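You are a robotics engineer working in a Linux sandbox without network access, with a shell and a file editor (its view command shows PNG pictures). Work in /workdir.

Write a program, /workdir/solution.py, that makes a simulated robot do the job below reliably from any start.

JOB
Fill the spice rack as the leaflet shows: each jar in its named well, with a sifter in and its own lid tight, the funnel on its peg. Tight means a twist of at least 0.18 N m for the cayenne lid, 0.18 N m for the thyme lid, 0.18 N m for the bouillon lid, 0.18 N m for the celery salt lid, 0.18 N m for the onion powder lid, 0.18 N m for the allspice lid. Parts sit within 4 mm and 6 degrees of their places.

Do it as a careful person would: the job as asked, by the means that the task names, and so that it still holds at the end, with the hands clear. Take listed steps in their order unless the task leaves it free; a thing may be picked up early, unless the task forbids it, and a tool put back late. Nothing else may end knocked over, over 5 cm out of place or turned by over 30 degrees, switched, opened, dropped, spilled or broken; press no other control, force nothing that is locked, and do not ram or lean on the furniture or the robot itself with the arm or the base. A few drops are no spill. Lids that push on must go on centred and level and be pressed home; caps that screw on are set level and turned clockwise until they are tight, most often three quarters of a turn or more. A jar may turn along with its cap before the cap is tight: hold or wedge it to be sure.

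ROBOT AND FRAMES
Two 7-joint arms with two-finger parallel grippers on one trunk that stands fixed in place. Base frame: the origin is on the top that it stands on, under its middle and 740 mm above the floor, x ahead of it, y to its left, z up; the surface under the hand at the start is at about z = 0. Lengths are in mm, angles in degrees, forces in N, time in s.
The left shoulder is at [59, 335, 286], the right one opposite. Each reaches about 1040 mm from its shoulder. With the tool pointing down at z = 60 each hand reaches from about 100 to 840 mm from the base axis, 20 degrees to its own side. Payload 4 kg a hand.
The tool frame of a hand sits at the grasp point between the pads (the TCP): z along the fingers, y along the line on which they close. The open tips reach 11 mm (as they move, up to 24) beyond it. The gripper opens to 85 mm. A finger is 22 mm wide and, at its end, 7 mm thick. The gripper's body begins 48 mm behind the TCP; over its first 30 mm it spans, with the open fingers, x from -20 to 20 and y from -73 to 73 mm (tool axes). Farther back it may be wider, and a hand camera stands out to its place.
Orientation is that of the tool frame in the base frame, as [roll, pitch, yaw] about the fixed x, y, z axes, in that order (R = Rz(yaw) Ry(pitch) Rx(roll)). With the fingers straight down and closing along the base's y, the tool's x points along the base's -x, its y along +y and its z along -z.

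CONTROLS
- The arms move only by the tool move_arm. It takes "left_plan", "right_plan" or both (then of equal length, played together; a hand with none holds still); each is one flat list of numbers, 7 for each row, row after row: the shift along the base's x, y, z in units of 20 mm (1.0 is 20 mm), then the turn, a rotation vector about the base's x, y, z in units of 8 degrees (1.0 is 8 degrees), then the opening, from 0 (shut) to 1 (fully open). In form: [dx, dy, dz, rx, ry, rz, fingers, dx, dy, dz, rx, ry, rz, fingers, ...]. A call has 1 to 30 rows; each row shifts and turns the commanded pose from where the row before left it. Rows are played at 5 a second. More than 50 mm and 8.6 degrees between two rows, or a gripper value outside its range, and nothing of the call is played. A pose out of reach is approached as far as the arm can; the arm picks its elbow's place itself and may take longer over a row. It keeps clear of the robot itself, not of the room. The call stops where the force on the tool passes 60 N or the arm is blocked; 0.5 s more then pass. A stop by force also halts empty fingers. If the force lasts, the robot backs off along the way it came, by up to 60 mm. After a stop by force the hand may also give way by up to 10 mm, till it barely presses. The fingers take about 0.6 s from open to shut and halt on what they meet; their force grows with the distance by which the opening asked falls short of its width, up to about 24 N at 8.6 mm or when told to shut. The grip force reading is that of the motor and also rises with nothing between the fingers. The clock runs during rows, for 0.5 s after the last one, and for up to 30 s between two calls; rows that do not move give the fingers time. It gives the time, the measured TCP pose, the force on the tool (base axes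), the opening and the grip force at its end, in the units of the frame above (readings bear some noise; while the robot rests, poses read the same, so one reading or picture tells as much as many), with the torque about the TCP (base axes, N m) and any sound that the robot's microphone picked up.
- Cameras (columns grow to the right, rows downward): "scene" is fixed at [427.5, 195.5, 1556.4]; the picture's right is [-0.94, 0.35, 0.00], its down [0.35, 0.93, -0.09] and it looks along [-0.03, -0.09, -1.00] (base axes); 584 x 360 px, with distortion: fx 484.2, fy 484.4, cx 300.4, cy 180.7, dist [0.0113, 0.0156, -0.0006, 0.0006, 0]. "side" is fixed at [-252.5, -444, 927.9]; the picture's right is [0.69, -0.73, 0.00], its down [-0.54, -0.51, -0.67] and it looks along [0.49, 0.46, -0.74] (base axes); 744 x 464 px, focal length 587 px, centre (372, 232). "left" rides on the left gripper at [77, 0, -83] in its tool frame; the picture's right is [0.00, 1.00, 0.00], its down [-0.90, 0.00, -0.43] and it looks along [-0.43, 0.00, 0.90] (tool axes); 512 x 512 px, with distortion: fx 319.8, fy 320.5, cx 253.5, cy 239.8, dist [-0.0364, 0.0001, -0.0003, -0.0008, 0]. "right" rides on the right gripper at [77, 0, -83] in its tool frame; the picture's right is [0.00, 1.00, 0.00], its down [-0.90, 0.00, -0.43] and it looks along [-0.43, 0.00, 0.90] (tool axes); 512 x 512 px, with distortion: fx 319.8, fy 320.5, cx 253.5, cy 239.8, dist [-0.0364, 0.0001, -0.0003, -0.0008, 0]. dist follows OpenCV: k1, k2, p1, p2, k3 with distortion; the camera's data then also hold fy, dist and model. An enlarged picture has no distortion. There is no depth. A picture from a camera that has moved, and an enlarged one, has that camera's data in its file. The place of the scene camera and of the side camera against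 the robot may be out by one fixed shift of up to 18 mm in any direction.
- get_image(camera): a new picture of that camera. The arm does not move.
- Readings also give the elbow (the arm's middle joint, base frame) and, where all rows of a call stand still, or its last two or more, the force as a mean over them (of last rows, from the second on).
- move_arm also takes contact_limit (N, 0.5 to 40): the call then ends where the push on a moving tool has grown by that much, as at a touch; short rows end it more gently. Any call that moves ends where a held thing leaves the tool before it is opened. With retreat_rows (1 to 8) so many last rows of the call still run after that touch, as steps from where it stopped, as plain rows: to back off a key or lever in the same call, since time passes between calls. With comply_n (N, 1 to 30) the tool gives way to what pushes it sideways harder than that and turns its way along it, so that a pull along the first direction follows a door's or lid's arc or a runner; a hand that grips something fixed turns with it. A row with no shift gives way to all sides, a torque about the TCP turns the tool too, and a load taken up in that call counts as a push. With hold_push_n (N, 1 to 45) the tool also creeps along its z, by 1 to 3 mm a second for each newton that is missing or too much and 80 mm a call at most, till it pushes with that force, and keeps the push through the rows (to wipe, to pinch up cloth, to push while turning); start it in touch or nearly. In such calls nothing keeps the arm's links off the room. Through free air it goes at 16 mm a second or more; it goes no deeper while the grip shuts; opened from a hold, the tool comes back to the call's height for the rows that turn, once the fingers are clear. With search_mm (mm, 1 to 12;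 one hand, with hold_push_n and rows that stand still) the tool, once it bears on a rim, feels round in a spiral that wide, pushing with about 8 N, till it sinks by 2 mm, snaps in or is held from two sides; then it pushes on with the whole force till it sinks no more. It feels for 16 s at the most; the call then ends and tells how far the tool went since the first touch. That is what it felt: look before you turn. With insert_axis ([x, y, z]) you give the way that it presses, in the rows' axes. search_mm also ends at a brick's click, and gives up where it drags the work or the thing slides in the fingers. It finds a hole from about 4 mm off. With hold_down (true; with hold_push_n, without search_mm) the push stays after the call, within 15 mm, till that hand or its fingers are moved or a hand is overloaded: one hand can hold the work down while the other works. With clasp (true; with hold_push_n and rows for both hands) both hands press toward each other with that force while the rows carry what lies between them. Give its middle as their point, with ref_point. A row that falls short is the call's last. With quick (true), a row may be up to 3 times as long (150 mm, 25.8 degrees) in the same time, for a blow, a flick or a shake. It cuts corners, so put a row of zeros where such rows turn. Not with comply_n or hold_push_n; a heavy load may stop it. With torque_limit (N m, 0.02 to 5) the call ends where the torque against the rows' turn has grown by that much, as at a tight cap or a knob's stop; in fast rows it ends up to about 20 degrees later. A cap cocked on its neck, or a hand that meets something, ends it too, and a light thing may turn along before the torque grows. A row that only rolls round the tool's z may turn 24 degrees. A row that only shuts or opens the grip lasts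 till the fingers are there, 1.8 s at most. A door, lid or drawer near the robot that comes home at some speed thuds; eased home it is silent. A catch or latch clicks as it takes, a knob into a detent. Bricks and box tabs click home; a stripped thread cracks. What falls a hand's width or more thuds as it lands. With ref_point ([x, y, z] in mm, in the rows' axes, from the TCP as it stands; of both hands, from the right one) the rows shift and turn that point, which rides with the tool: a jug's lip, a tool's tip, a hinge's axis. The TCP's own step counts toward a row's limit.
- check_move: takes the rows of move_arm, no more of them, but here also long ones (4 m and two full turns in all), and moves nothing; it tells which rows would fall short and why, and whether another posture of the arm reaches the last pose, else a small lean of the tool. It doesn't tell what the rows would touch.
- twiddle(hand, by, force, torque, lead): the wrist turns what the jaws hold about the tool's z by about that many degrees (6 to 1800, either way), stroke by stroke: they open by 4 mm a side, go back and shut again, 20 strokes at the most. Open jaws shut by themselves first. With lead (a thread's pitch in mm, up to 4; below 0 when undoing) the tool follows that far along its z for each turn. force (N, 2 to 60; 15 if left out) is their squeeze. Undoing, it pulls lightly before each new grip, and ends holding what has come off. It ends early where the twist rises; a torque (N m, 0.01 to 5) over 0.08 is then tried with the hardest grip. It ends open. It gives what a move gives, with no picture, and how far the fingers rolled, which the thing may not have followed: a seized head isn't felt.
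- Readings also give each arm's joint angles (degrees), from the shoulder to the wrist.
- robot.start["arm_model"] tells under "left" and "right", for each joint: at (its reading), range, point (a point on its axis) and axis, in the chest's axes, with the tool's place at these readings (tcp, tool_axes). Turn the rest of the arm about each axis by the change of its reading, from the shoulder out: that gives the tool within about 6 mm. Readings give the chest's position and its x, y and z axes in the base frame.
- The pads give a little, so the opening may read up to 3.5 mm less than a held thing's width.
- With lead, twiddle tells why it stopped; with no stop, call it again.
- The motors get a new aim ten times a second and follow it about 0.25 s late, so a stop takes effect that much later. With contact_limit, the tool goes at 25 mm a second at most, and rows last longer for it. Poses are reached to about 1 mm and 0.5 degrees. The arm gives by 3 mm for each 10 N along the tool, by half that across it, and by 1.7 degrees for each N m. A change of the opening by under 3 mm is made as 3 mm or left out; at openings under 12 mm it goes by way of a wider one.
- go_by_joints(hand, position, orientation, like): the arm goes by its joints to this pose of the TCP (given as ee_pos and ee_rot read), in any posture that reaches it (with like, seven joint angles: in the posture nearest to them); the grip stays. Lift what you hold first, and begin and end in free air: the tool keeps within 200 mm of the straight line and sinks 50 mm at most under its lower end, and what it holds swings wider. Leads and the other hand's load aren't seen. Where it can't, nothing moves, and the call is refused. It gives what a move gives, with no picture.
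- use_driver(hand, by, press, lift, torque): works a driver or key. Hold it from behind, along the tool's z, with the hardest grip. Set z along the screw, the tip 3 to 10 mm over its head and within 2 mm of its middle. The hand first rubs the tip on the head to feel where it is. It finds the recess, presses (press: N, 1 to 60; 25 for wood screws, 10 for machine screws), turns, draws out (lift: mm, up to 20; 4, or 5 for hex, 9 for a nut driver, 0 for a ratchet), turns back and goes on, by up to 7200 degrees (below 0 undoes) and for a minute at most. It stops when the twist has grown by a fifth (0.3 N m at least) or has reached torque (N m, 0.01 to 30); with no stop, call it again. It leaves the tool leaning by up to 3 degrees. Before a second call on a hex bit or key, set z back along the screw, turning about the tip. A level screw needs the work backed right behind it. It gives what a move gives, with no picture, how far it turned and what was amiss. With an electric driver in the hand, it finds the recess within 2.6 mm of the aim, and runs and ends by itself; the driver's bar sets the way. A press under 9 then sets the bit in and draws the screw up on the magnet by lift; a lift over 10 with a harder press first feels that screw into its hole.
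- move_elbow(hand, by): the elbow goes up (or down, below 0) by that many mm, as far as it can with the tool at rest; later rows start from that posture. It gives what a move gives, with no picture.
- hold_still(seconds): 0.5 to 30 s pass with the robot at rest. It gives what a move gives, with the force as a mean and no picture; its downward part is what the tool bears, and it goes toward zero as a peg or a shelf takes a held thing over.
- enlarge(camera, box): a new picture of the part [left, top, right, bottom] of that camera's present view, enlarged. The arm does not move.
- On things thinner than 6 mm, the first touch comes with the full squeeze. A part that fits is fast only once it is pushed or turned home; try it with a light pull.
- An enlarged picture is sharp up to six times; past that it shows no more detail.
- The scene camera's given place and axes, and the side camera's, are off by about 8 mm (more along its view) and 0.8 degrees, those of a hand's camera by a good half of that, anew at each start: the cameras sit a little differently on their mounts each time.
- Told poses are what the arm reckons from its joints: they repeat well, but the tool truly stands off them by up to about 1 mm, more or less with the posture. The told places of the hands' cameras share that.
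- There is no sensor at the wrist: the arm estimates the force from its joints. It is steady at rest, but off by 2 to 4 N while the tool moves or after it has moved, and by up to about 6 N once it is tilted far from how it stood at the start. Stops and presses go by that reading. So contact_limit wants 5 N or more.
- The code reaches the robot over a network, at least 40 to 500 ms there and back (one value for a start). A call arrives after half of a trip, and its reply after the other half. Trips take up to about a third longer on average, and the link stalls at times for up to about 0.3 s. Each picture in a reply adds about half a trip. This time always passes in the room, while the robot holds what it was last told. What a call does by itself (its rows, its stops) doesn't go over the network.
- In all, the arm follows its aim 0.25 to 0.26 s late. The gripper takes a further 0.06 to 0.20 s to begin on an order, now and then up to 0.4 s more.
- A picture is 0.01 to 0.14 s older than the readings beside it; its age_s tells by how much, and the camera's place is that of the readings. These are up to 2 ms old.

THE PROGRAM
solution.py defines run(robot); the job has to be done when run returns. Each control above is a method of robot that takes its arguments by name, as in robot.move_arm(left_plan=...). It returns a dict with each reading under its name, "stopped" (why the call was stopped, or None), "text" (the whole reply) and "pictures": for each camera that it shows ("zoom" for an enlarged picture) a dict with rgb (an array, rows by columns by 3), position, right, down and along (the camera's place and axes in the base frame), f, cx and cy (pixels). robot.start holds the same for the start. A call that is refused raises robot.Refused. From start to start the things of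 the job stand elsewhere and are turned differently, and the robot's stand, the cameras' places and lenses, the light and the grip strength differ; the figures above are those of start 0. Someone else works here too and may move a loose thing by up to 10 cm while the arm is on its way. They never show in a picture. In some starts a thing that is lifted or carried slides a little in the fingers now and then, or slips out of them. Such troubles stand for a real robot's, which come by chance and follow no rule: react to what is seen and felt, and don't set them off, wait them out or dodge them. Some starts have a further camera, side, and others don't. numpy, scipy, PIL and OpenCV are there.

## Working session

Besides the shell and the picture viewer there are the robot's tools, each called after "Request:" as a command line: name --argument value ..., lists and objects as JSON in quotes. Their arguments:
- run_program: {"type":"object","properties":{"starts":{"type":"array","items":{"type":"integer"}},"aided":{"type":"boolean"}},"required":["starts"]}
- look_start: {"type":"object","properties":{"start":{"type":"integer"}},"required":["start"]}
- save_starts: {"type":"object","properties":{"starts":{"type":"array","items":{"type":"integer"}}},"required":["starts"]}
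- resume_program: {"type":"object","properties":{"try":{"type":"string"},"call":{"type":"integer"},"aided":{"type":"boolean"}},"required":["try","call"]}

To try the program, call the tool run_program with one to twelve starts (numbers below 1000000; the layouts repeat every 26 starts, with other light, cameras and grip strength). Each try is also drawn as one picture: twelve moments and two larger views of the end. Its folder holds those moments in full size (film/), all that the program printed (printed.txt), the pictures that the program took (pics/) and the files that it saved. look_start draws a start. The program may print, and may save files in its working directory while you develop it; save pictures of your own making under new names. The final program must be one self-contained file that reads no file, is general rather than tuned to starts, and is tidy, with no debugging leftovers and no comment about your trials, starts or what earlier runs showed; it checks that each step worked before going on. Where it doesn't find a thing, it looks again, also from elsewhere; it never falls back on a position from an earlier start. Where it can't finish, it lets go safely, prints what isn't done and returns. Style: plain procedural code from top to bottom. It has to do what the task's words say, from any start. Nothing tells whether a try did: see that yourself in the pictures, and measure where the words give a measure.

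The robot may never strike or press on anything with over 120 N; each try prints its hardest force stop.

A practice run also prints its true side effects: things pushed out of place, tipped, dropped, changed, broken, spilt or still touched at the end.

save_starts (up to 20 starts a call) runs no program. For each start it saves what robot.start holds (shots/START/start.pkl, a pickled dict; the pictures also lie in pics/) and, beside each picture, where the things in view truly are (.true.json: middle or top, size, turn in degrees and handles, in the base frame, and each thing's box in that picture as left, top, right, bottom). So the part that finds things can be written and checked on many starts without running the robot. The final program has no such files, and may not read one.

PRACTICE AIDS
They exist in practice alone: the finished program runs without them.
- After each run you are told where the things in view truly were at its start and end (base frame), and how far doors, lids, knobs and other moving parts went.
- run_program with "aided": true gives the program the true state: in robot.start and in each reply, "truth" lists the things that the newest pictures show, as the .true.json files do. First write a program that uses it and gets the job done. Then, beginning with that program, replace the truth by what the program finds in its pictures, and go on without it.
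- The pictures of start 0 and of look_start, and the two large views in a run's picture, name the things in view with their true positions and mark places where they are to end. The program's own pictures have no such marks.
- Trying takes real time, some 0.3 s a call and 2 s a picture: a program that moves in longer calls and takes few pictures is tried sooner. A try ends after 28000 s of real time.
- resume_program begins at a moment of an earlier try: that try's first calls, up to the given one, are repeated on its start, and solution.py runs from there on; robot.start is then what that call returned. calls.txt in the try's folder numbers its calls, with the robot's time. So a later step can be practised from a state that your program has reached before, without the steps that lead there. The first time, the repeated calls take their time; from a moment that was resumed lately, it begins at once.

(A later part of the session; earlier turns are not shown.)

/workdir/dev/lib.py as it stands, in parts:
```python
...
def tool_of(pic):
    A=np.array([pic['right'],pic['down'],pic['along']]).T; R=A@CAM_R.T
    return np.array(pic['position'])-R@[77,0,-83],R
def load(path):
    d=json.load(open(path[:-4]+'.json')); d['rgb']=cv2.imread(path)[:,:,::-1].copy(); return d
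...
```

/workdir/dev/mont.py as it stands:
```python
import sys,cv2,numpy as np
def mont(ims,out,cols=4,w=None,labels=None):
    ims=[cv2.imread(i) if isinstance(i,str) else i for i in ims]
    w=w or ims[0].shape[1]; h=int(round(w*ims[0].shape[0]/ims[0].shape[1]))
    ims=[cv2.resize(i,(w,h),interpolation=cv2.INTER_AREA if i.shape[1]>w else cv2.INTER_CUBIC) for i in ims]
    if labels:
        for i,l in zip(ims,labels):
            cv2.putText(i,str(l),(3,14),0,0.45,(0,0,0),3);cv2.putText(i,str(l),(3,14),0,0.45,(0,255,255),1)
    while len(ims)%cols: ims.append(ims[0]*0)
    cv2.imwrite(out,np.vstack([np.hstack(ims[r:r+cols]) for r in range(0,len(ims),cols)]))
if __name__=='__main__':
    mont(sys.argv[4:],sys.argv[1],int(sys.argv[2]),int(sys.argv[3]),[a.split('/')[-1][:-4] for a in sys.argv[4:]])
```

View /workdir/v/a.png

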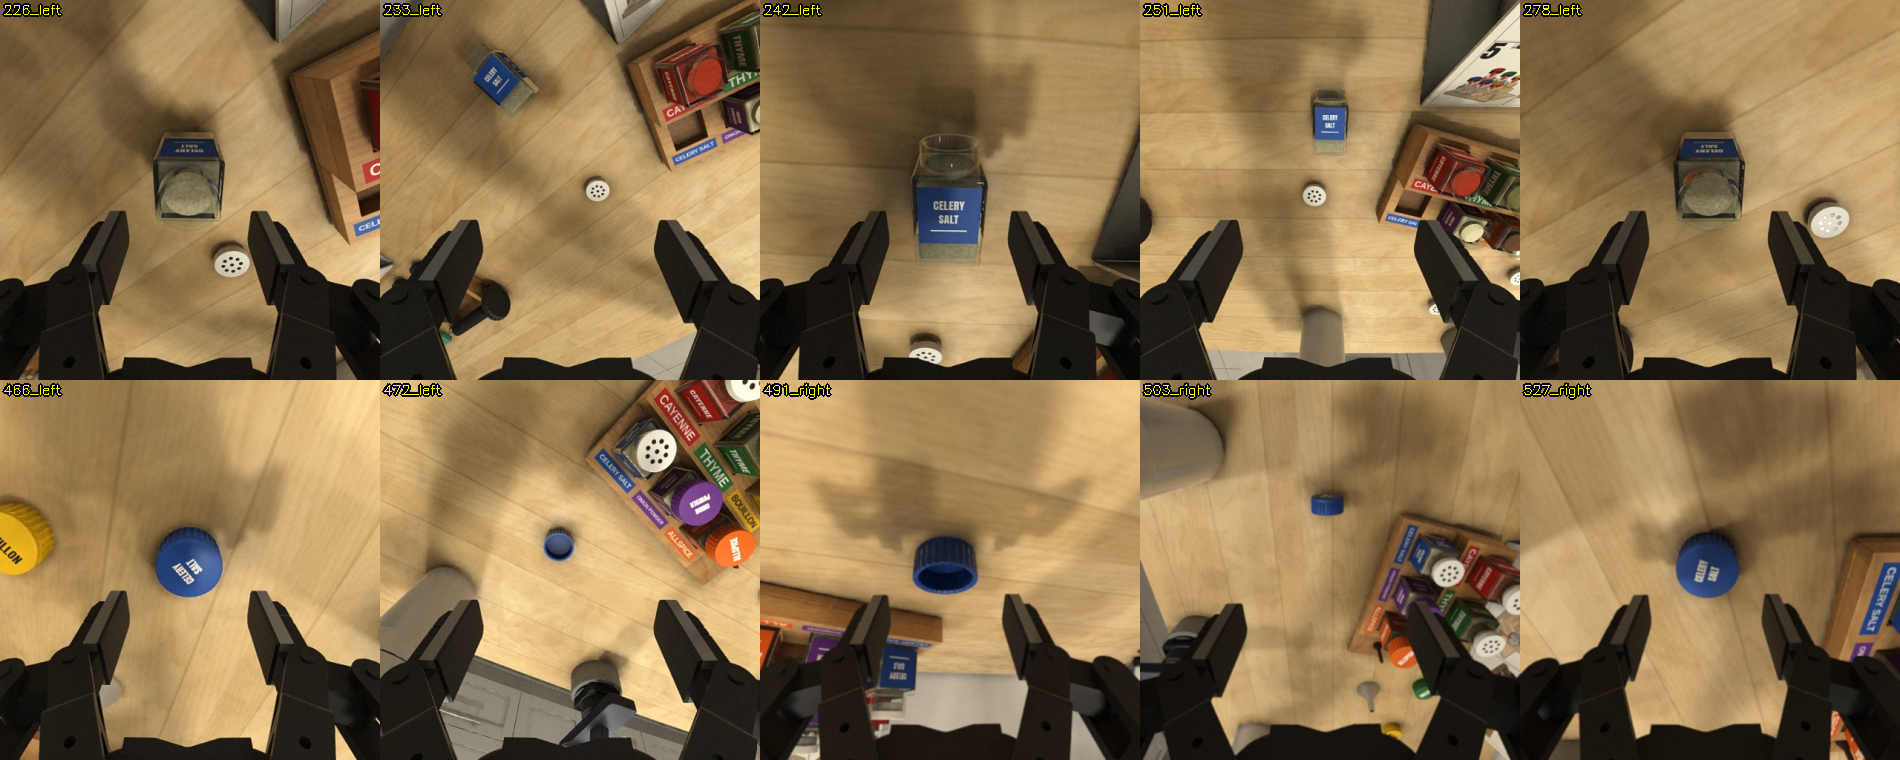

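Request:
run_program --starts '[43,44,45,46,47,48,49,52]'

```text
start 43: the program ran to its end; ended at 1262 s after 485 calls; force stops 0; side effects: none; picture: runs/032_start43/film.png
truly, at the start (base frame, mm): spice rack middle [397.0, 74.0, 31.0], turned -81.0 degrees; cayenne jar middle [246.0, 223.0, 41.0], turned -165.0 degrees; jar sifter middle [358.0, 305.0, 8.0], turned 127.0 degrees; thyme jar middle [235.0, 43.0, 41.0], turned -120.0 degrees; jar sifter middle [139.0, 250.0, 8.0], turned 4.0 degrees; bouillon jar middle [246.0, 135.0, 41.0], turned -95.0 degrees; jar sifter middle [540.0, 468.0, 8.0], turned 174.0 degrees; celery salt jar middle [214.0, 302.0, 41.0], turned -173.0 degrees; jar sifter middle [198.0, -133.0, 8.0], turned 33.0 degrees; onion powder jar middle [138.0, 393.0, 41.0], turned 3.0 degrees; jar sifter middle [112.0, -163.0, 8.0], turned -44.0 degrees; allspice jar middle [351.0, 418.0, 41.0], turned -147.0 degrees; jar sifter middle [288.0, -214.0, 8.0], turned 36.0 degrees; spice funnel middle [134.0, 76.0, 25.0], turned -33.0 degrees; cayenne lid middle [419.0, -259.0, 11.0], turned 74.0 degrees; thyme lid middle [158.0, -48.0, 11.0], turned 46.0 degrees
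truly, at the end (base frame, mm): spice rack middle [397.0, 74.0, 31.0], turned -81.0 degrees; cayenne jar middle [430.0, 182.0, 85.0], turned 101.0 degrees; jar sifter middle [441.0, 113.0, 125.0], turned 144.0 degrees; thyme jar middle [441.0, 113.0, 85.0], turned -79.0 degrees; bouillon jar middle [452.0, 44.0, 85.0], turned 10.0 degrees; jar sifter middle [430.0, 182.0, 125.0], turned -176.0 degrees; celery salt jar middle [353.0, 170.0, 53.0], turned 101.0 degrees; jar sifter middle [375.0, 31.0, 93.0], turned 109.0 degrees; onion powder jar middle [364.0, 101.0, 53.0], turned 10.0 degrees; jar sifter middle [364.0, 101.0, 93.0], turned 0.0 degrees; allspice jar middle [375.0, 32.0, 53.0], turned -169.0 degrees; jar sifter middle [452.0, 44.0, 125.0], turned 26.0 degrees; spice funnel middle [386.0, -38.0, 37.0], turned -108.0 degrees; cayenne lid middle [430.0, 182.0, 126.0], turned 26.0 degrees; thyme lid middle [441.0, 113.0, 126.0], turned 85.0 degrees; bouillon lid middle [452.0, 44.0, 126.0], turned -65.0 degrees
The rack is filled.

start 44: the program ran to its end; ended at 1091 s after 471 calls; force stops 0; side effects: none; picture: runs/032_start44/film.png
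truly, at the start (base frame, mm): spice rack middle [394.0, 166.0, 31.0], turned -82.0 degrees; cayenne jar middle [252.0, 393.0, 41.0], turned 1.0 degrees; jar sifter middle [237.0, 198.0, 8.0], turned -138.0 degrees; thyme jar middle [424.0, 495.0, 41.0], turned -110.0 degrees; jar sifter middle [184.0, 379.0, 8.0], turned 51.0 degrees; bouillon jar middle [383.0, 616.0, 41.0], turned 179.0 degrees; jar sifter middle [294.0, 522.0, 8.0], turned 165.0 degrees; celery salt jar middle [383.0, 389.0, 41.0], turned 151.0 degrees; jar sifter middle [197.0, -27.0, 8.0], turned -143.0 degrees; onion powder jar middle [136.0, 499.0, 41.0], turned 44.0 degrees; jar sifter middle [608.0, -71.0, 8.0], turned -89.0 degrees; allspice jar middle [503.0, 472.0, 41.0], turned 65.0 degrees; jar sifter middle [262.0, -287.0, 8.0], turned -65.0 degrees; spice funnel middle [199.0, -110.0, 25.0], turned 91.0 degrees; cayenne lid middle [377.0, -46.0, 11.0], turned 3.0 degrees; thyme lid middle [342.0, -170.0, 11.0], turned 47.0 degrees
truly, at the end (base frame, mm): spice rack middle [394.0, 166.0, 31.0], turned -82.0 degrees; cayenne jar middle [428.0, 274.0, 85.0], turned 10.0 degrees; jar sifter middle [370.0, 124.0, 93.0], turned 163.0 degrees; thyme jar middle [438.0, 205.0, 85.0], turned -81.0 degrees; jar sifter middle [351.0, 263.0, 93.0], turned 43.0 degrees; bouillon jar middle [448.0, 136.0, 85.0], turned 100.0 degrees; jar sifter middle [448.0, 136.0, 125.0], turned 136.0 degrees; celery salt jar middle [351.0, 263.0, 53.0], turned 100.0 degrees; jar sifter middle [438.0, 205.0, 125.0], turned -68.0 degrees; onion powder jar middle [360.0, 194.0, 53.0], turned 9.0 degrees; allspice jar middle [370.0, 124.0, 53.0], turned 10.0 degrees; jar sifter middle [428.0, 274.0, 125.0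], turned 11.0 degrees; spice funnel middle [380.0, 55.0, 37.0], turned 76.0 degrees; cayenne lid middle [428.0, 274.0, 126.0], turned 16.0 degrees; thyme lid middle [438.0, 205.0, 126.0], turned 77.0 degrees; bouillon lid middle [448.0, 136.0, 126.0], turned -147.0 degrees
The rack is filled.

start 45: the program ran to its end; ended at 1417 s after 536 calls; force stops 0; side effects: none; picture: runs/032_start45/film.png
truly, at the start (base frame, mm): spice rack middle [399.0, 79.0, 31.0], turned -82.0 degrees; cayenne jar middle [139.0, 178.0, 41.0], turned -132.0 degrees; jar sifter middle [504.0, 458.0, 8.0], turned -12.0 degrees; thyme jar middle [421.0, 302.0, 41.0], turned 5.0 degrees; jar sifter middle [492.0, 302.0, 8.0], turned -99.0 degrees; bouillon jar middle [353.0, 337.0, 41.0], turned 27.0 degrees; jar sifter middle [68.0, 238.0, 8.0], turned 75.0 degrees; celery salt jar middle [492.0, 373.0, 41.0], turned 112.0 degrees; jar sifter middle [315.0, -233.0, 8.0], turned -4.0 degrees; onion powder jar middle [385.0, 451.0, 41.0], turned 98.0 degrees; jar sifter middle [186.0, 83.0, 8.0], turned -17.0 degrees; allspice jar middle [227.0, 175.0, 41.0], turned 140.0 degrees; jar sifter middle [519.0, -423.0, 8.0], turned -23.0 degrees; spice funnel middle [94.0, -208.0, 25.0], turned 58.0 degrees; cayenne lid middle [345.0, -311.0, 11.0], turned -99.0 degrees; thyme lid middle [385.0, -155.0, 11.0], turned 0.0 degrees
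truly, at the end (base frame, mm): spice rack middle [399.0, 79.0, 31.0], turned -82.0 degrees; cayenne jar middle [433.0, 187.0, 85.0], turned -170.0 degrees; jar sifter middle [433.0, 187.0, 125.0], turned -10.0 degrees; thyme jar middle [443.0, 118.0, 85.0], turned 8.0 degrees; jar sifter middle [376.0, 38.0, 93.0], turned -38.0 degrees; bouillon jar middle [453.0, 49.0, 85.0], turned 8.0 degrees; jar sifter middle [355.0, 176.0, 93.0], turned 76.0 degrees; celery salt jar middle [355.0, 176.0, 53.0], turned -170.0 degrees; jar sifter middle [452.0, 49.0, 125.0], turned 71.0 degrees; onion powder jar middle [366.0, 107.0, 53.0], turned 100.0 degrees; jar sifter middle [443.0, 118.0, 125.0], turned 58.0 degrees; allspice jar middle [376.0, 38.0, 53.0], turned 98.0 degrees; jar sifter middle [365.0, 107.0, 93.0], turned 6.0 degrees; spice funnel middle [385.0, -32.0, 37.0], turned 19.0 degrees; cayenne lid middle [433.0, 187.0, 126.0], turned -148.0 degrees; thyme lid middle [443.0, 118.0, 126.0], turned 14.0 degrees
The rack is filled.

start 46: the program ran to its end; ended at 1562 s after 607 calls; force stops 0; side effects: none; picture: runs/032_start46/film.png
truly, at the start (base frame, mm): spice rack middle [333.0, 37.0, 31.0], turned -130.0 degrees; cayenne jar middle [517.0, 435.0, 41.0], turned 91.0 degrees; jar sifter middle [673.0, 372.0, 8.0], turned -135.0 degrees; thyme jar middle [512.0, 294.0, 41.0], turned 36.0 degrees; jar sifter middle [140.0, 171.0, 8.0], turned 173.0 degrees; bouillon jar middle [719.0, 124.0, 41.0], turned -144.0 degrees; jar sifter middle [403.0, 316.0, 8.0], turned -19.0 degrees; celery salt jar middle [651.0, 183.0, 41.0], turned -34.0 degrees; jar sifter middle [164.0, 98.0, 8.0], turned -58.0 degrees; onion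 powder jar middle [271.0, 295.0, 41.0], turned -85.0 degrees; jar sifter middle [150.0, -269.0, 8.0], turned 19.0 degrees; allspice jar middle [318.0, 219.0, 41.0], turned -161.0 degrees; jar sifter middle [109.0, 23.0, 8.0], turned -176.0 degrees; spice funnel middle [-122.0, -28.0, 25.0], turned 104.0 degrees; cayenne lid middle [-11.0, -133.0, 11.0], turned 96.0 degrees; thyme lid middle [232.0, -161.0, 11.0], turned 96.0 degrees
truly, at the end (base frame, mm): spice rack middle [334.0, 36.0, 31.0], turned -129.0 degrees; cayenne jar middle [436.0, 84.0, 85.0], turned 51.0 degrees; jar sifter middle [348.0, -25.0, 125.0], turned 179.0 degrees; thyme jar middle [392.0, 29.0, 85.0], turned -38.0 degrees; jar sifter middle [288.0, 24.0, 93.0], turned -95.0 degrees; bouillon jar middle [348.0, -25.0, 85.0], turned 140.0 degrees; jar sifter middle [436.0, 84.0, 125.0], turned -47.0 degrees; celery salt jar middle [376.0, 133.0, 53.0], turned -37.0 degrees; jar sifter middle [392.0, 29.0, 125.0], turned -26.0 degrees; onion powder jar middle [332.0, 79.0, 53.0], turned -37.0 degrees; jar sifter middle [376.0, 133.0, 93.0], turned 51.0 degrees; allspice jar middle [287.0, 25.0, 53.0], turned -131.0 degrees; jar sifter middle [332.0, 79.0, 93.0], turned -68.0 degrees; spice funnel middle [243.0, -30.0, 37.0], turned -2.0 degrees; cayenne lid middle [436.0, 84.0, 126.0], turned 103.0 degrees; thyme lid middle [392.0, 29.0, 126.0], turned 96.0 degrees
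The rack is filled.

start 47: the program ran to its end; ended at 1142 s after 463 calls; force stops 0; side effects: none; picture: runs/032_start47/film.png
truly, at the start (base frame, mm): spice rack middle [421.0, 4.0, 31.0], turned -87.0 degrees; cayenne jar middle [240.0, 239.0, 41.0], turned 46.0 degrees; jar sifter middle [608.0, 253.0, 8.0], turned 167.0 degrees; thyme jar middle [140.0, 126.0, 41.0], turned -13.0 degrees; jar sifter middle [214.0, 351.0, 8.0], turned 23.0 degrees; bouillon jar middle [263.0, 161.0, 41.0], turned 177.0 degrees; jar sifter middle [280.0, -80.0, 8.0], turned -63.0 degrees; celery salt jar middle [262.0, 424.0, 41.0], turned 106.0 degrees; jar sifter middle [319.0, -444.0, 8.0], turned 131.0 degrees; onion powder jar middle [452.0, 268.0, 41.0], turned -88.0 degrees; jar sifter middle [217.0, -12.0, 8.0], turned 96.0 degrees; allspice jar middle [373.0, 241.0, 41.0], turned 9.0 degrees; jar sifter middle [259.0, -172.0, 8.0], turned -4.0 degrees; spice funnel middle [228.0, -375.0, 25.0], turned -165.0 degrees; cayenne lid middle [164.0, -287.0, 11.0], turned 138.0 degrees; thyme lid middle [540.0, -301.0, 11.0], turned 162.0 degrees
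truly, at the end (base frame, mm): spice rack middle [421.0, 4.0, 31.0], turned -87.0 degrees; cayenne jar middle [464.0, 109.0, 85.0], turned 5.0 degrees; jar sifter middle [395.0, -35.0, 93.0], turned 124.0 degrees; thyme jar middle [468.0, 39.0, 85.0], turned -85.0 degrees; jar sifter middle [386.0, 105.0, 93.0], turned -38.0 degrees; bouillon jar middle [472.0, -30.0, 85.0], turned -87.0 degrees; jar sifter middle [469.0, 39.0, 125.0], turned -2.0 degrees; celery salt jar middle [386.0, 105.0, 53.0], turned 94.0 degrees; jar sifter middle [390.0, 35.0, 93.0], turned 162.0 degrees; onion powder jar middle [390.0, 35.0, 53.0], turned -85.0 degrees; jar sifter middle [465.0, 109.0, 125.0], turned 175.0 degrees; allspice jar middle [394.0, -35.0, 53.0], turned 5.0 degrees; jar sifter middle [472.0, -30.0, 125.0], turned 70.0 degrees; spice funnel middle [398.0, -105.0, 37.0], turned -153.0 degrees; cayenne lid middle [464.0, 109.0, 126.0], turned 163.0 degrees; thyme lid middle [468.0, 39.0, 126.0], turned 27.0 degrees
The rack is filled.

start 48: the program ran to its end; ended at 1215 s after 527 calls; force stops 0; side effects: none; picture: runs/032_start48/film.png
truly, at the start (base frame, mm): spice rack middle [359.0, -19.0, 31.0], turned -82.0 degrees; cayenne jar middle [570.0, 318.0, 41.0], turned 118.0 degrees; jar sifter middle [136.0, 129.0, 8.0], turned -80.0 degrees; thyme jar middle [456.0, 346.0, 41.0], turned -179.0 degrees; jar sifter middle [339.0, 280.0, 8.0], turned 146.0 degrees; bouillon jar middle [101.0, 193.0, 41.0], turned 175.0 degrees; jar sifter middle [219.0, 137.0, 8.0], turned 120.0 degrees; celery salt jar middle [219.0, 240.0, 41.0], turned -122.0 degrees; jar sifter middle [214.0, -14.0, 8.0], turned 3.0 degrees; onion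 powder jar middle [567.0, 240.0, 41.0], turned 125.0 degrees; jar sifter middle [176.0, -214.0, 8.0], turned 85.0 degrees; allspice jar middle [417.0, 195.0, 41.0], turned -135.0 degrees; jar sifter middle [238.0, -207.0, 8.0], turned 88.0 degrees; spice funnel middle [163.0, -134.0, 25.0], turned -122.0 degrees; cayenne lid middle [328.0, -266.0, 11.0], turned 15.0 degrees; thyme lid middle [415.0, -287.0, 11.0], turned 121.0 degrees
truly, at the end (base frame, mm): spice rack middle [359.0, -19.0, 31.0], turned -82.0 degrees; cayenne jar middle [394.0, 89.0, 85.0], turned -171.0 degrees; jar sifter middle [413.0, -50.0, 125.0], turned -154.0 degrees; thyme jar middle [404.0, 19.0, 85.0], turned -172.0 degrees; jar sifter middle [336.0, -60.0, 93.0], turned 89.0 degrees; bouillon jar middle [413.0, -50.0, 85.0], turned -171.0 degrees; jar sifter middle [395.0, 88.0, 125.0], turned 33.0 degrees; celery salt jar middle [317.0, 78.0, 53.0], turned -171.0 degrees; jar sifter middle [404.0, 18.0, 125.0], turned -56.0 degrees; onion powder jar middle [326.0, 9.0, 53.0], turned 99.0 degrees; jar sifter middle [317.0, 78.0, 93.0], turned 162.0 degrees; allspice jar middle [336.0, -61.0, 53.0], turned -81.0 degrees; jar sifter middle [326.0, 9.0, 93.0], turned 119.0 degrees; spice funnel middle [345.0, -130.0, 37.0], turned -123.0 degrees; cayenne lid middle [394.0, 89.0, 126.0], turned -32.0 degrees; thyme lid middle [404.0, 19.0, 126.0], turned 73.0 degrees
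The rack is filled.

start 49: the program ran to its end; ended at 1188 s after 480 calls; force stops 0; side effects: none; picture: runs/032_start49/film.png
truly, at the start (base frame, mm): spice rack middle [373.0, 78.0, 31.0], turned 97.0 degrees; cayenne jar middle [98.0, 197.0, 41.0], turned 134.0 degrees; jar sifter middle [330.0, 370.0, 8.0], turned 152.0 degrees; thyme jar middle [252.0, 335.0, 41.0], turned -174.0 degrees; jar sifter middle [444.0, 508.0, 8.0], turned 73.0 degrees; bouillon jar middle [551.0, 355.0, 41.0], turned 47.0 degrees; jar sifter middle [117.0, 94.0, 8.0], turned 146.0 degrees; celery salt jar middle [419.0, 294.0, 41.0], turned 165.0 degrees; jar sifter middle [417.0, -261.0, 8.0], turned 94.0 degrees; onion powder jar middle [341.0, 486.0, 41.0], turned -168.0 degrees; jar sifter middle [476.0, -278.0, 8.0], turned 98.0 degrees; allspice jar middle [186.0, 260.0, 41.0], turned 52.0 degrees; jar sifter middle [442.0, -136.0, 8.0], turned 121.0 degrees; spice funnel middle [173.0, -4.0, 25.0], turned -106.0 degrees; cayenne lid middle [128.0, -252.0, 11.0], turned 133.0 degrees; thyme lid middle [121.0, -107.0, 11.0], turned -90.0 degrees
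truly, at the end (base frame, mm): spice rack middle [373.0, 78.0, 31.0], turned 97.0 degrees; cayenne jar middle [336.0, -29.0, 85.0], turned 8.0 degrees; jar sifter middle [320.0, 109.0, 125.0], turned 152.0 degrees; thyme jar middle [328.0, 40.0, 85.0], turned -172.0 degrees; jar sifter middle [337.0, -29.0, 125.0], turned 58.0 degrees; bouillon jar middle [320.0, 110.0, 85.0], turned 7.0 degrees; jar sifter middle [397.0, 119.0, 93.0], turned 72.0 degrees; celery salt jar middle [414.0, -20.0, 53.0], turned -172.0 degrees; jar sifter middle [414.0, -20.0, 93.0], turned 99.0 degrees; onion powder jar middle [406.0, 50.0, 53.0], turned -173.0 degrees; jar sifter middle [405.0, 50.0, 93.0], turned 100.0 degrees; allspice jar middle [398.0, 119.0, 53.0], turned 98.0 degrees; jar sifter middle [328.0, 41.0, 125.0], turned -173.0 degrees; spice funnel middle [390.0, 189.0, 37.0], turned -31.0 degrees; cayenne lid middle [336.0, -29.0, 126.0], turned 94.0 degrees; thyme lid middle [328.0, 40.0, 126.0], turned -52.0 degrees
The rack is filled.

start 52: the program ran to its end; ended at 1173 s after 448 calls; force stops 0; side effects: none; picture: runs/032_start52/film.png
truly, at the start (base frame, mm): spice rack middle [408.0, 118.0, 31.0], turned 80.0 degrees; cayenne jar middle [502.0, 463.0, 41.0], turned 101.0 degrees; jar sifter middle [353.0, 529.0, 8.0], turned 73.0 degrees; thyme jar middle [224.0, 28.0, 41.0], turned 74.0 degrees; jar sifter middle [164.0, 406.0, 8.0], turned 81.0 degrees; bouillon jar middle [377.0, 352.0, 41.0], turned -62.0 degrees; jar sifter middle [243.0, 194.0, 8.0], turned 107.0 degrees; celery salt jar middle [284.0, 347.0, 41.0], turned -139.0 degrees; jar sifter middle [443.0, -89.0, 8.0], turned -127.0 degrees; onion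 powder jar middle [427.0, 470.0, 41.0], turned -16.0 degrees; jar sifter middle [310.0, -155.0, 8.0], turned -162.0 degrees; allspice jar middle [597.0, 353.0, 41.0], turned 26.0 degrees; jar sifter middle [296.0, -285.0, 8.0], turned -177.0 degrees; spice funnel middle [384.0, -266.0, 25.0], turned 142.0 degrees; cayenne lid middle [362.0, -423.0, 11.0], turned -83.0 degrees; thyme lid middle [77.0, -115.0, 11.0], turned 160.0 degrees
truly, at the end (base frame, mm): spice rack middle [408.0, 118.0, 31.0], turned 80.0 degrees; cayenne jar middle [342.0, 26.0, 85.0], turned 80.0 degrees; jar sifter middle [366.0, 163.0, 125.0], turned 27.0 degrees; thyme jar middle [354.0, 95.0, 85.0], turned 82.0 degrees; jar sifter middle [419.0, 13.0, 93.0], turned -93.0 degrees; bouillon jar middle [366.0, 164.0, 85.0], turned -100.0 degrees; celery salt jar middle [419.0, 12.0, 53.0], turned 170.0 degrees; jar sifter middle [342.0, 25.0, 125.0], turned -83.0 degrees; onion powder jar middle [431.0, 81.0, 53.0], turned -9.0 degrees; jar sifter middle [354.0, 94.0, 125.0], turned -102.0 degrees; allspice jar middle [443.0, 151.0, 53.0], turned -98.0 degrees; jar sifter middle [443.0, 150.0, 93.0], turned -161.0 degrees; spice funnel middle [454.0, 220.0, 37.0], turned -144.0 degrees; cayenne lid middle [342.0, 26.0, 126.0], turned 153.0 degrees; thyme lid middle [354.0, 95.0, 126.0], turned -175.0 degrees; bouillon lid middle [366.0, 164.0, 126.0], turned 84.0 degrees
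The rack is filled.
```

```bash
cd /workdir; md5sum solution.py final_candidate_1.py; cd dev; python3 - <<'EOF'
import glob,cv2,json,numpy as np
from mont import mont
from lib import tool_of
ims=[];lab=[]
for d in sorted(glob.glob('/workdir/runs/03[12]_start*')):
    s=d.split('start')[1]
    P=[(f.split('/')[-1][:-5],tool_of(json.load(open(f)))[0]) for f in sorted(glob.glob(d+'/pics/*.json')) if ('left' in f or 'right' in f) and not f.split('/')[-1].startswith('000')]
    k=next(i for i,(n,p) in enumerate(P) if p[2]<130)
    high=[n for n,p in P[k:] if p[2]>250]
    print(s,'twiddles',open(d+'/calls.txt').read().count('twiddle'),'pics',len(P),'high views after the first pick:',high)
    im=cv2.imread(sorted(glob.glob(d+'/film/11_*'))[0]); hsv=cv2.cvtColor(im,cv2.COLOR_BGR2HSV)
    ims.append(im); lab.append(s)
print(ims[0].shape)
mont(ims[:8],'/workdir/v/a.png',3,640,lab[:8]); mont(ims[8:],'/workdir/v/b.png',3,640,lab[8:])
EOF
```

```text
a60382f58681b65fd64249a7a5935826  solution.py
a60382f58681b65fd64249a7a5935826  final_candidate_1.py
34 twiddles 6 pics 104 high views after the first pick: []
35 twiddles 6 pics 105 high views after the first pick: ['209_left']
36 twiddles 6 pics 102 high views after the first pick: []
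37 twiddles 6 pics 106 high views after the first pick: ['091_left']
38 twiddles 6 pics 106 high views after the first pick: []
39 twiddles 6 pics 100 high views after the first pick: []
41 twiddles 6 pics 101 high views after the first pick: []
42 twiddles 6 pics 135 high views after the first pick: ['233_left', '235_left', '237_left', '251_left', '255_left', '257_left', '472_left', '474_left', '476_left', '503_right', '505_right', '507_right', '520_right', '522_right']
43 twiddles 6 pics 107 high views after the first pick: ['166_left']
44 twiddles 6 pics 105 high views after the first pick: []
45 twiddles 6 pics 119 high views after the first pick: ['209_left', '211_left', '213_left', '228_left', '230_left', '232_left']
46 twiddles 6 pics 124 high views after the first pick: ['515_left', '517_left', '519_left', '523_left', '525_left', '528_left', '530_left', '532_left', '535_left']
47 twiddles 6 pics 105 high views after the first pick: []
48 twiddles 6 pics 114 high views after the first pick: ['370_right']
49 twiddles 6 pics 109 high views after the first pick: []
52 twiddles 6 pics 105 high views after the first pick: ['459_right']
(400, 640, 3)
```

View /workdir/v/a.png

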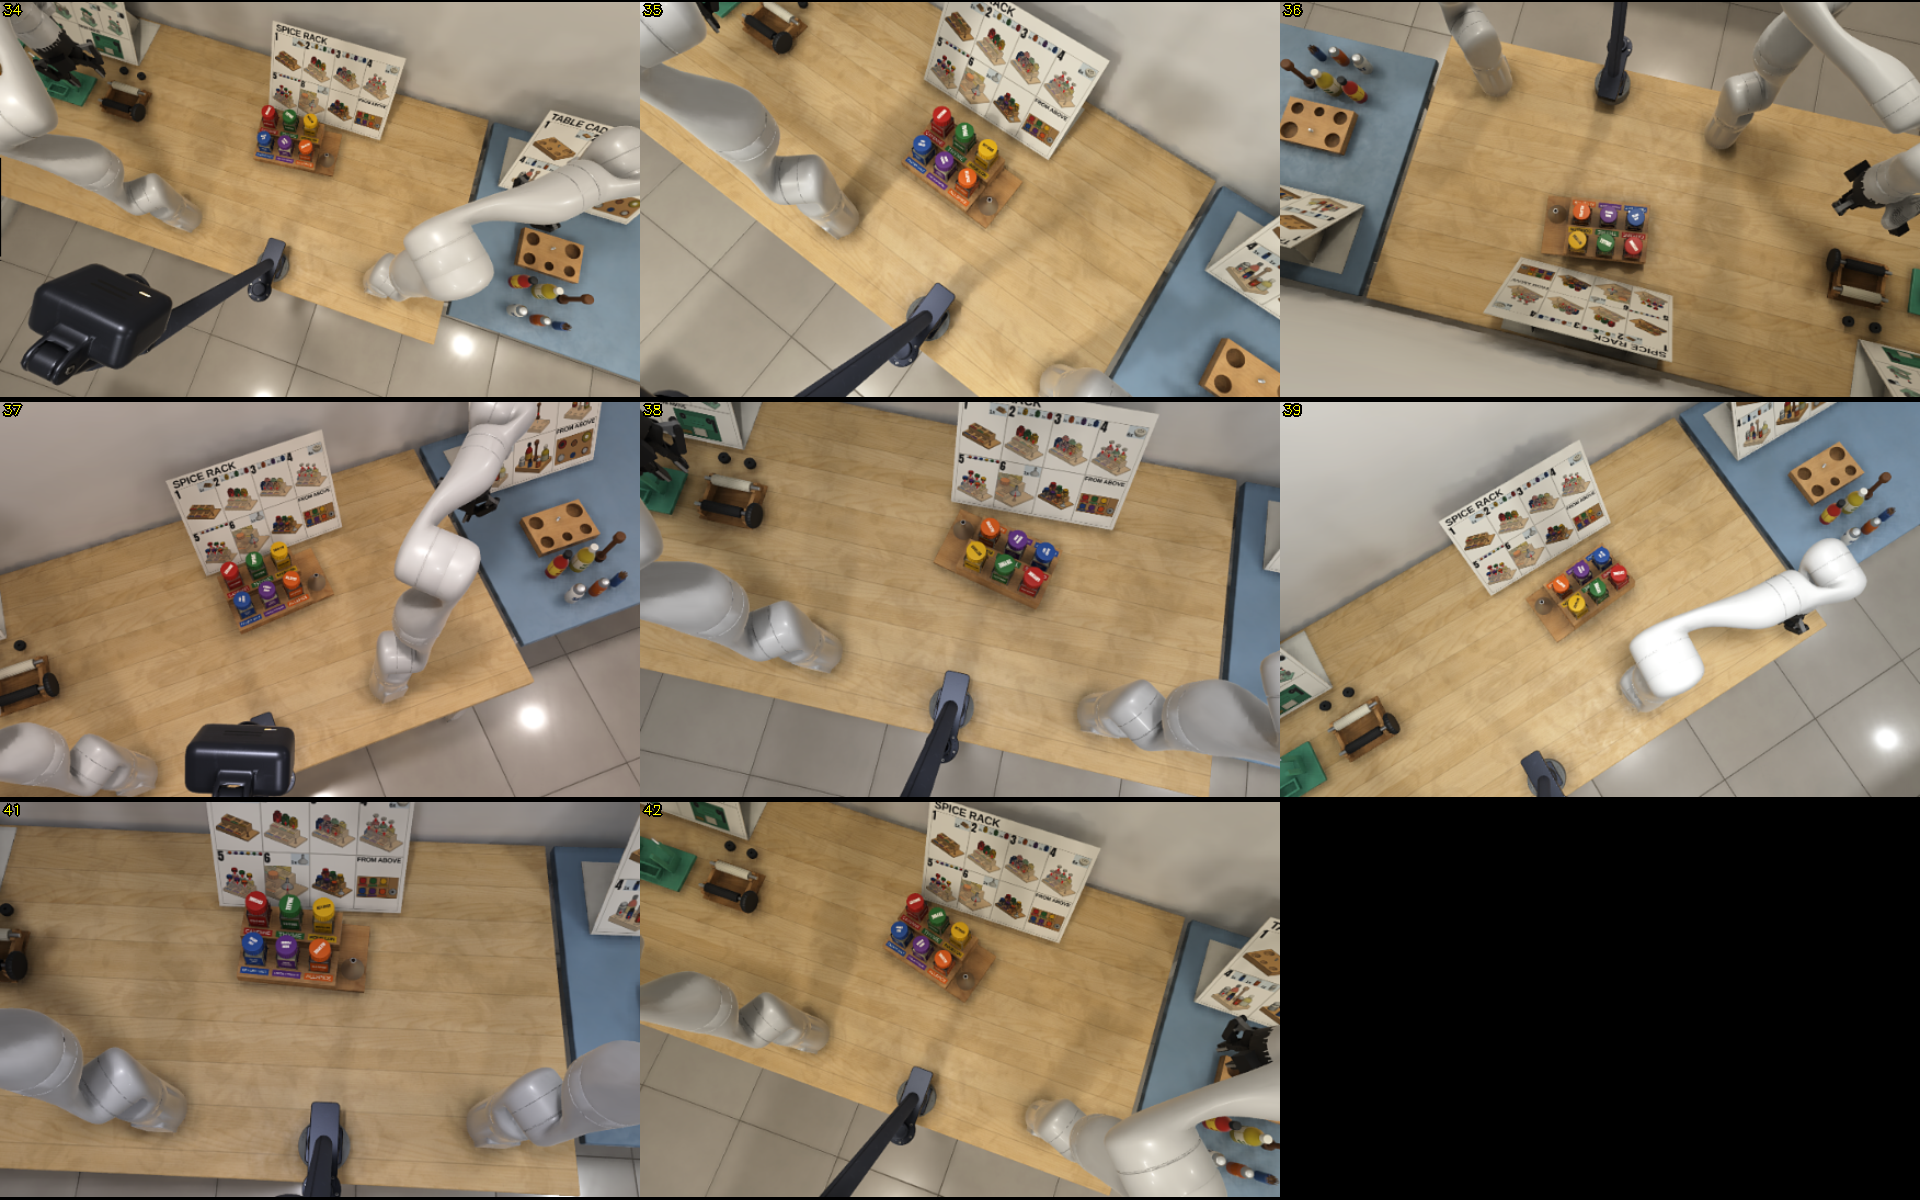

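View /workdir/v/b.png

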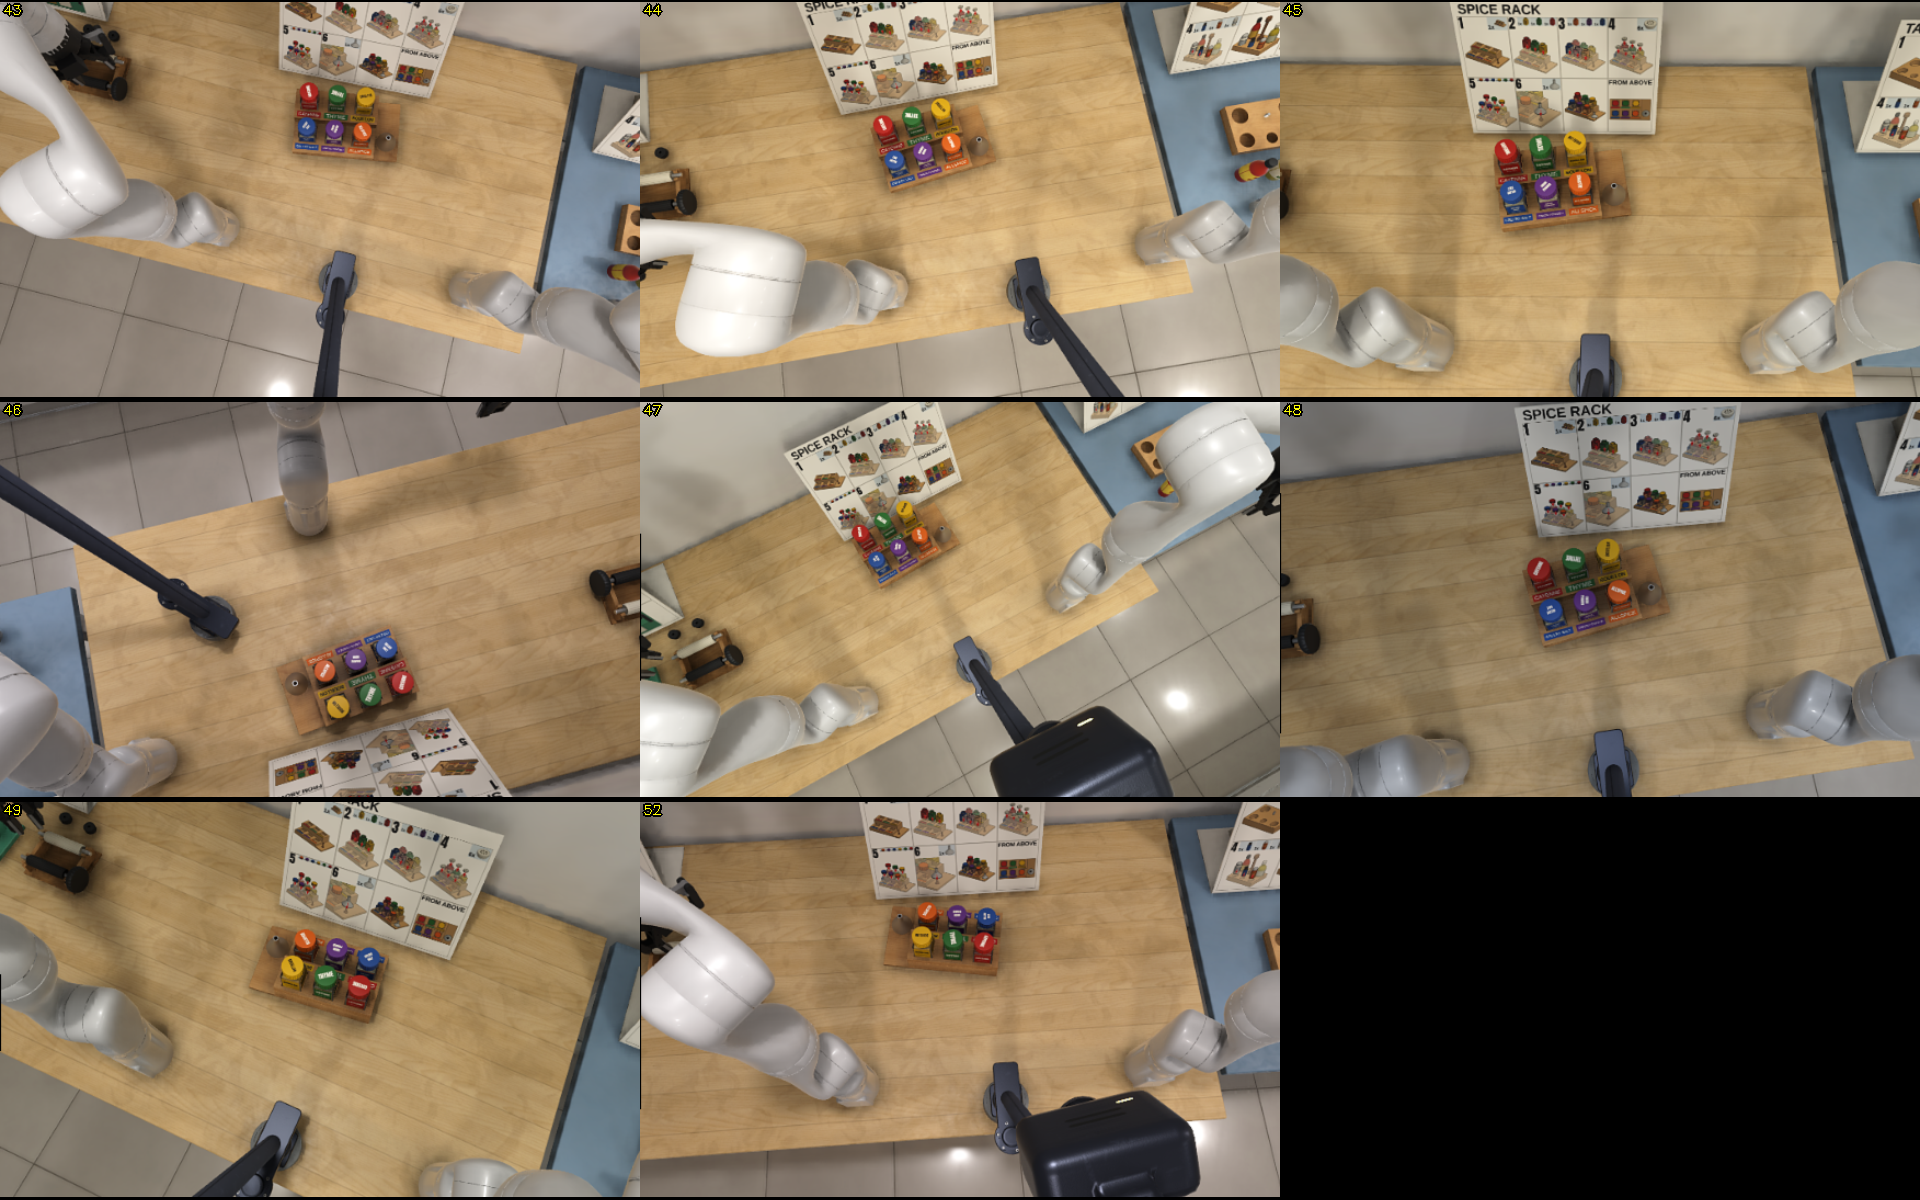

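```bash
cd /workdir/dev; python3 - <<'EOF'
import glob,cv2,json,numpy as np
from mont import mont
from lib import tool_of
ims=[];lab=[]
for run,n in (('031_start35',209),('031_start37',91),('032_start43',166),('032_start45',209),('032_start46',515),('032_start48',370),('032_start52',459)):
    F=[f for f in sorted(glob.glob(f'/workdir/runs/{run}/pics/*.png')) if 'left' in f or 'right' in f]
    k=next(i for i,f in enumerate(F) if int(f.split('/')[-1][:3])==n)
    for f in F[k-2:k+3]:
        p=tool_of(json.load(open(f[:-4]+'.json')))[0].round().astype(int).tolist()
        ims.append(f); lab.append(f"{run[-2:]} {f.split('/')[-1][:5]} {p}")
mont(ims[:20],'/workdir/v/a.png',5,340,lab[:20]); mont(ims[20:],'/workdir/v/b.png',5,340,lab[20:])
EOF
```

```text
(no output)
```

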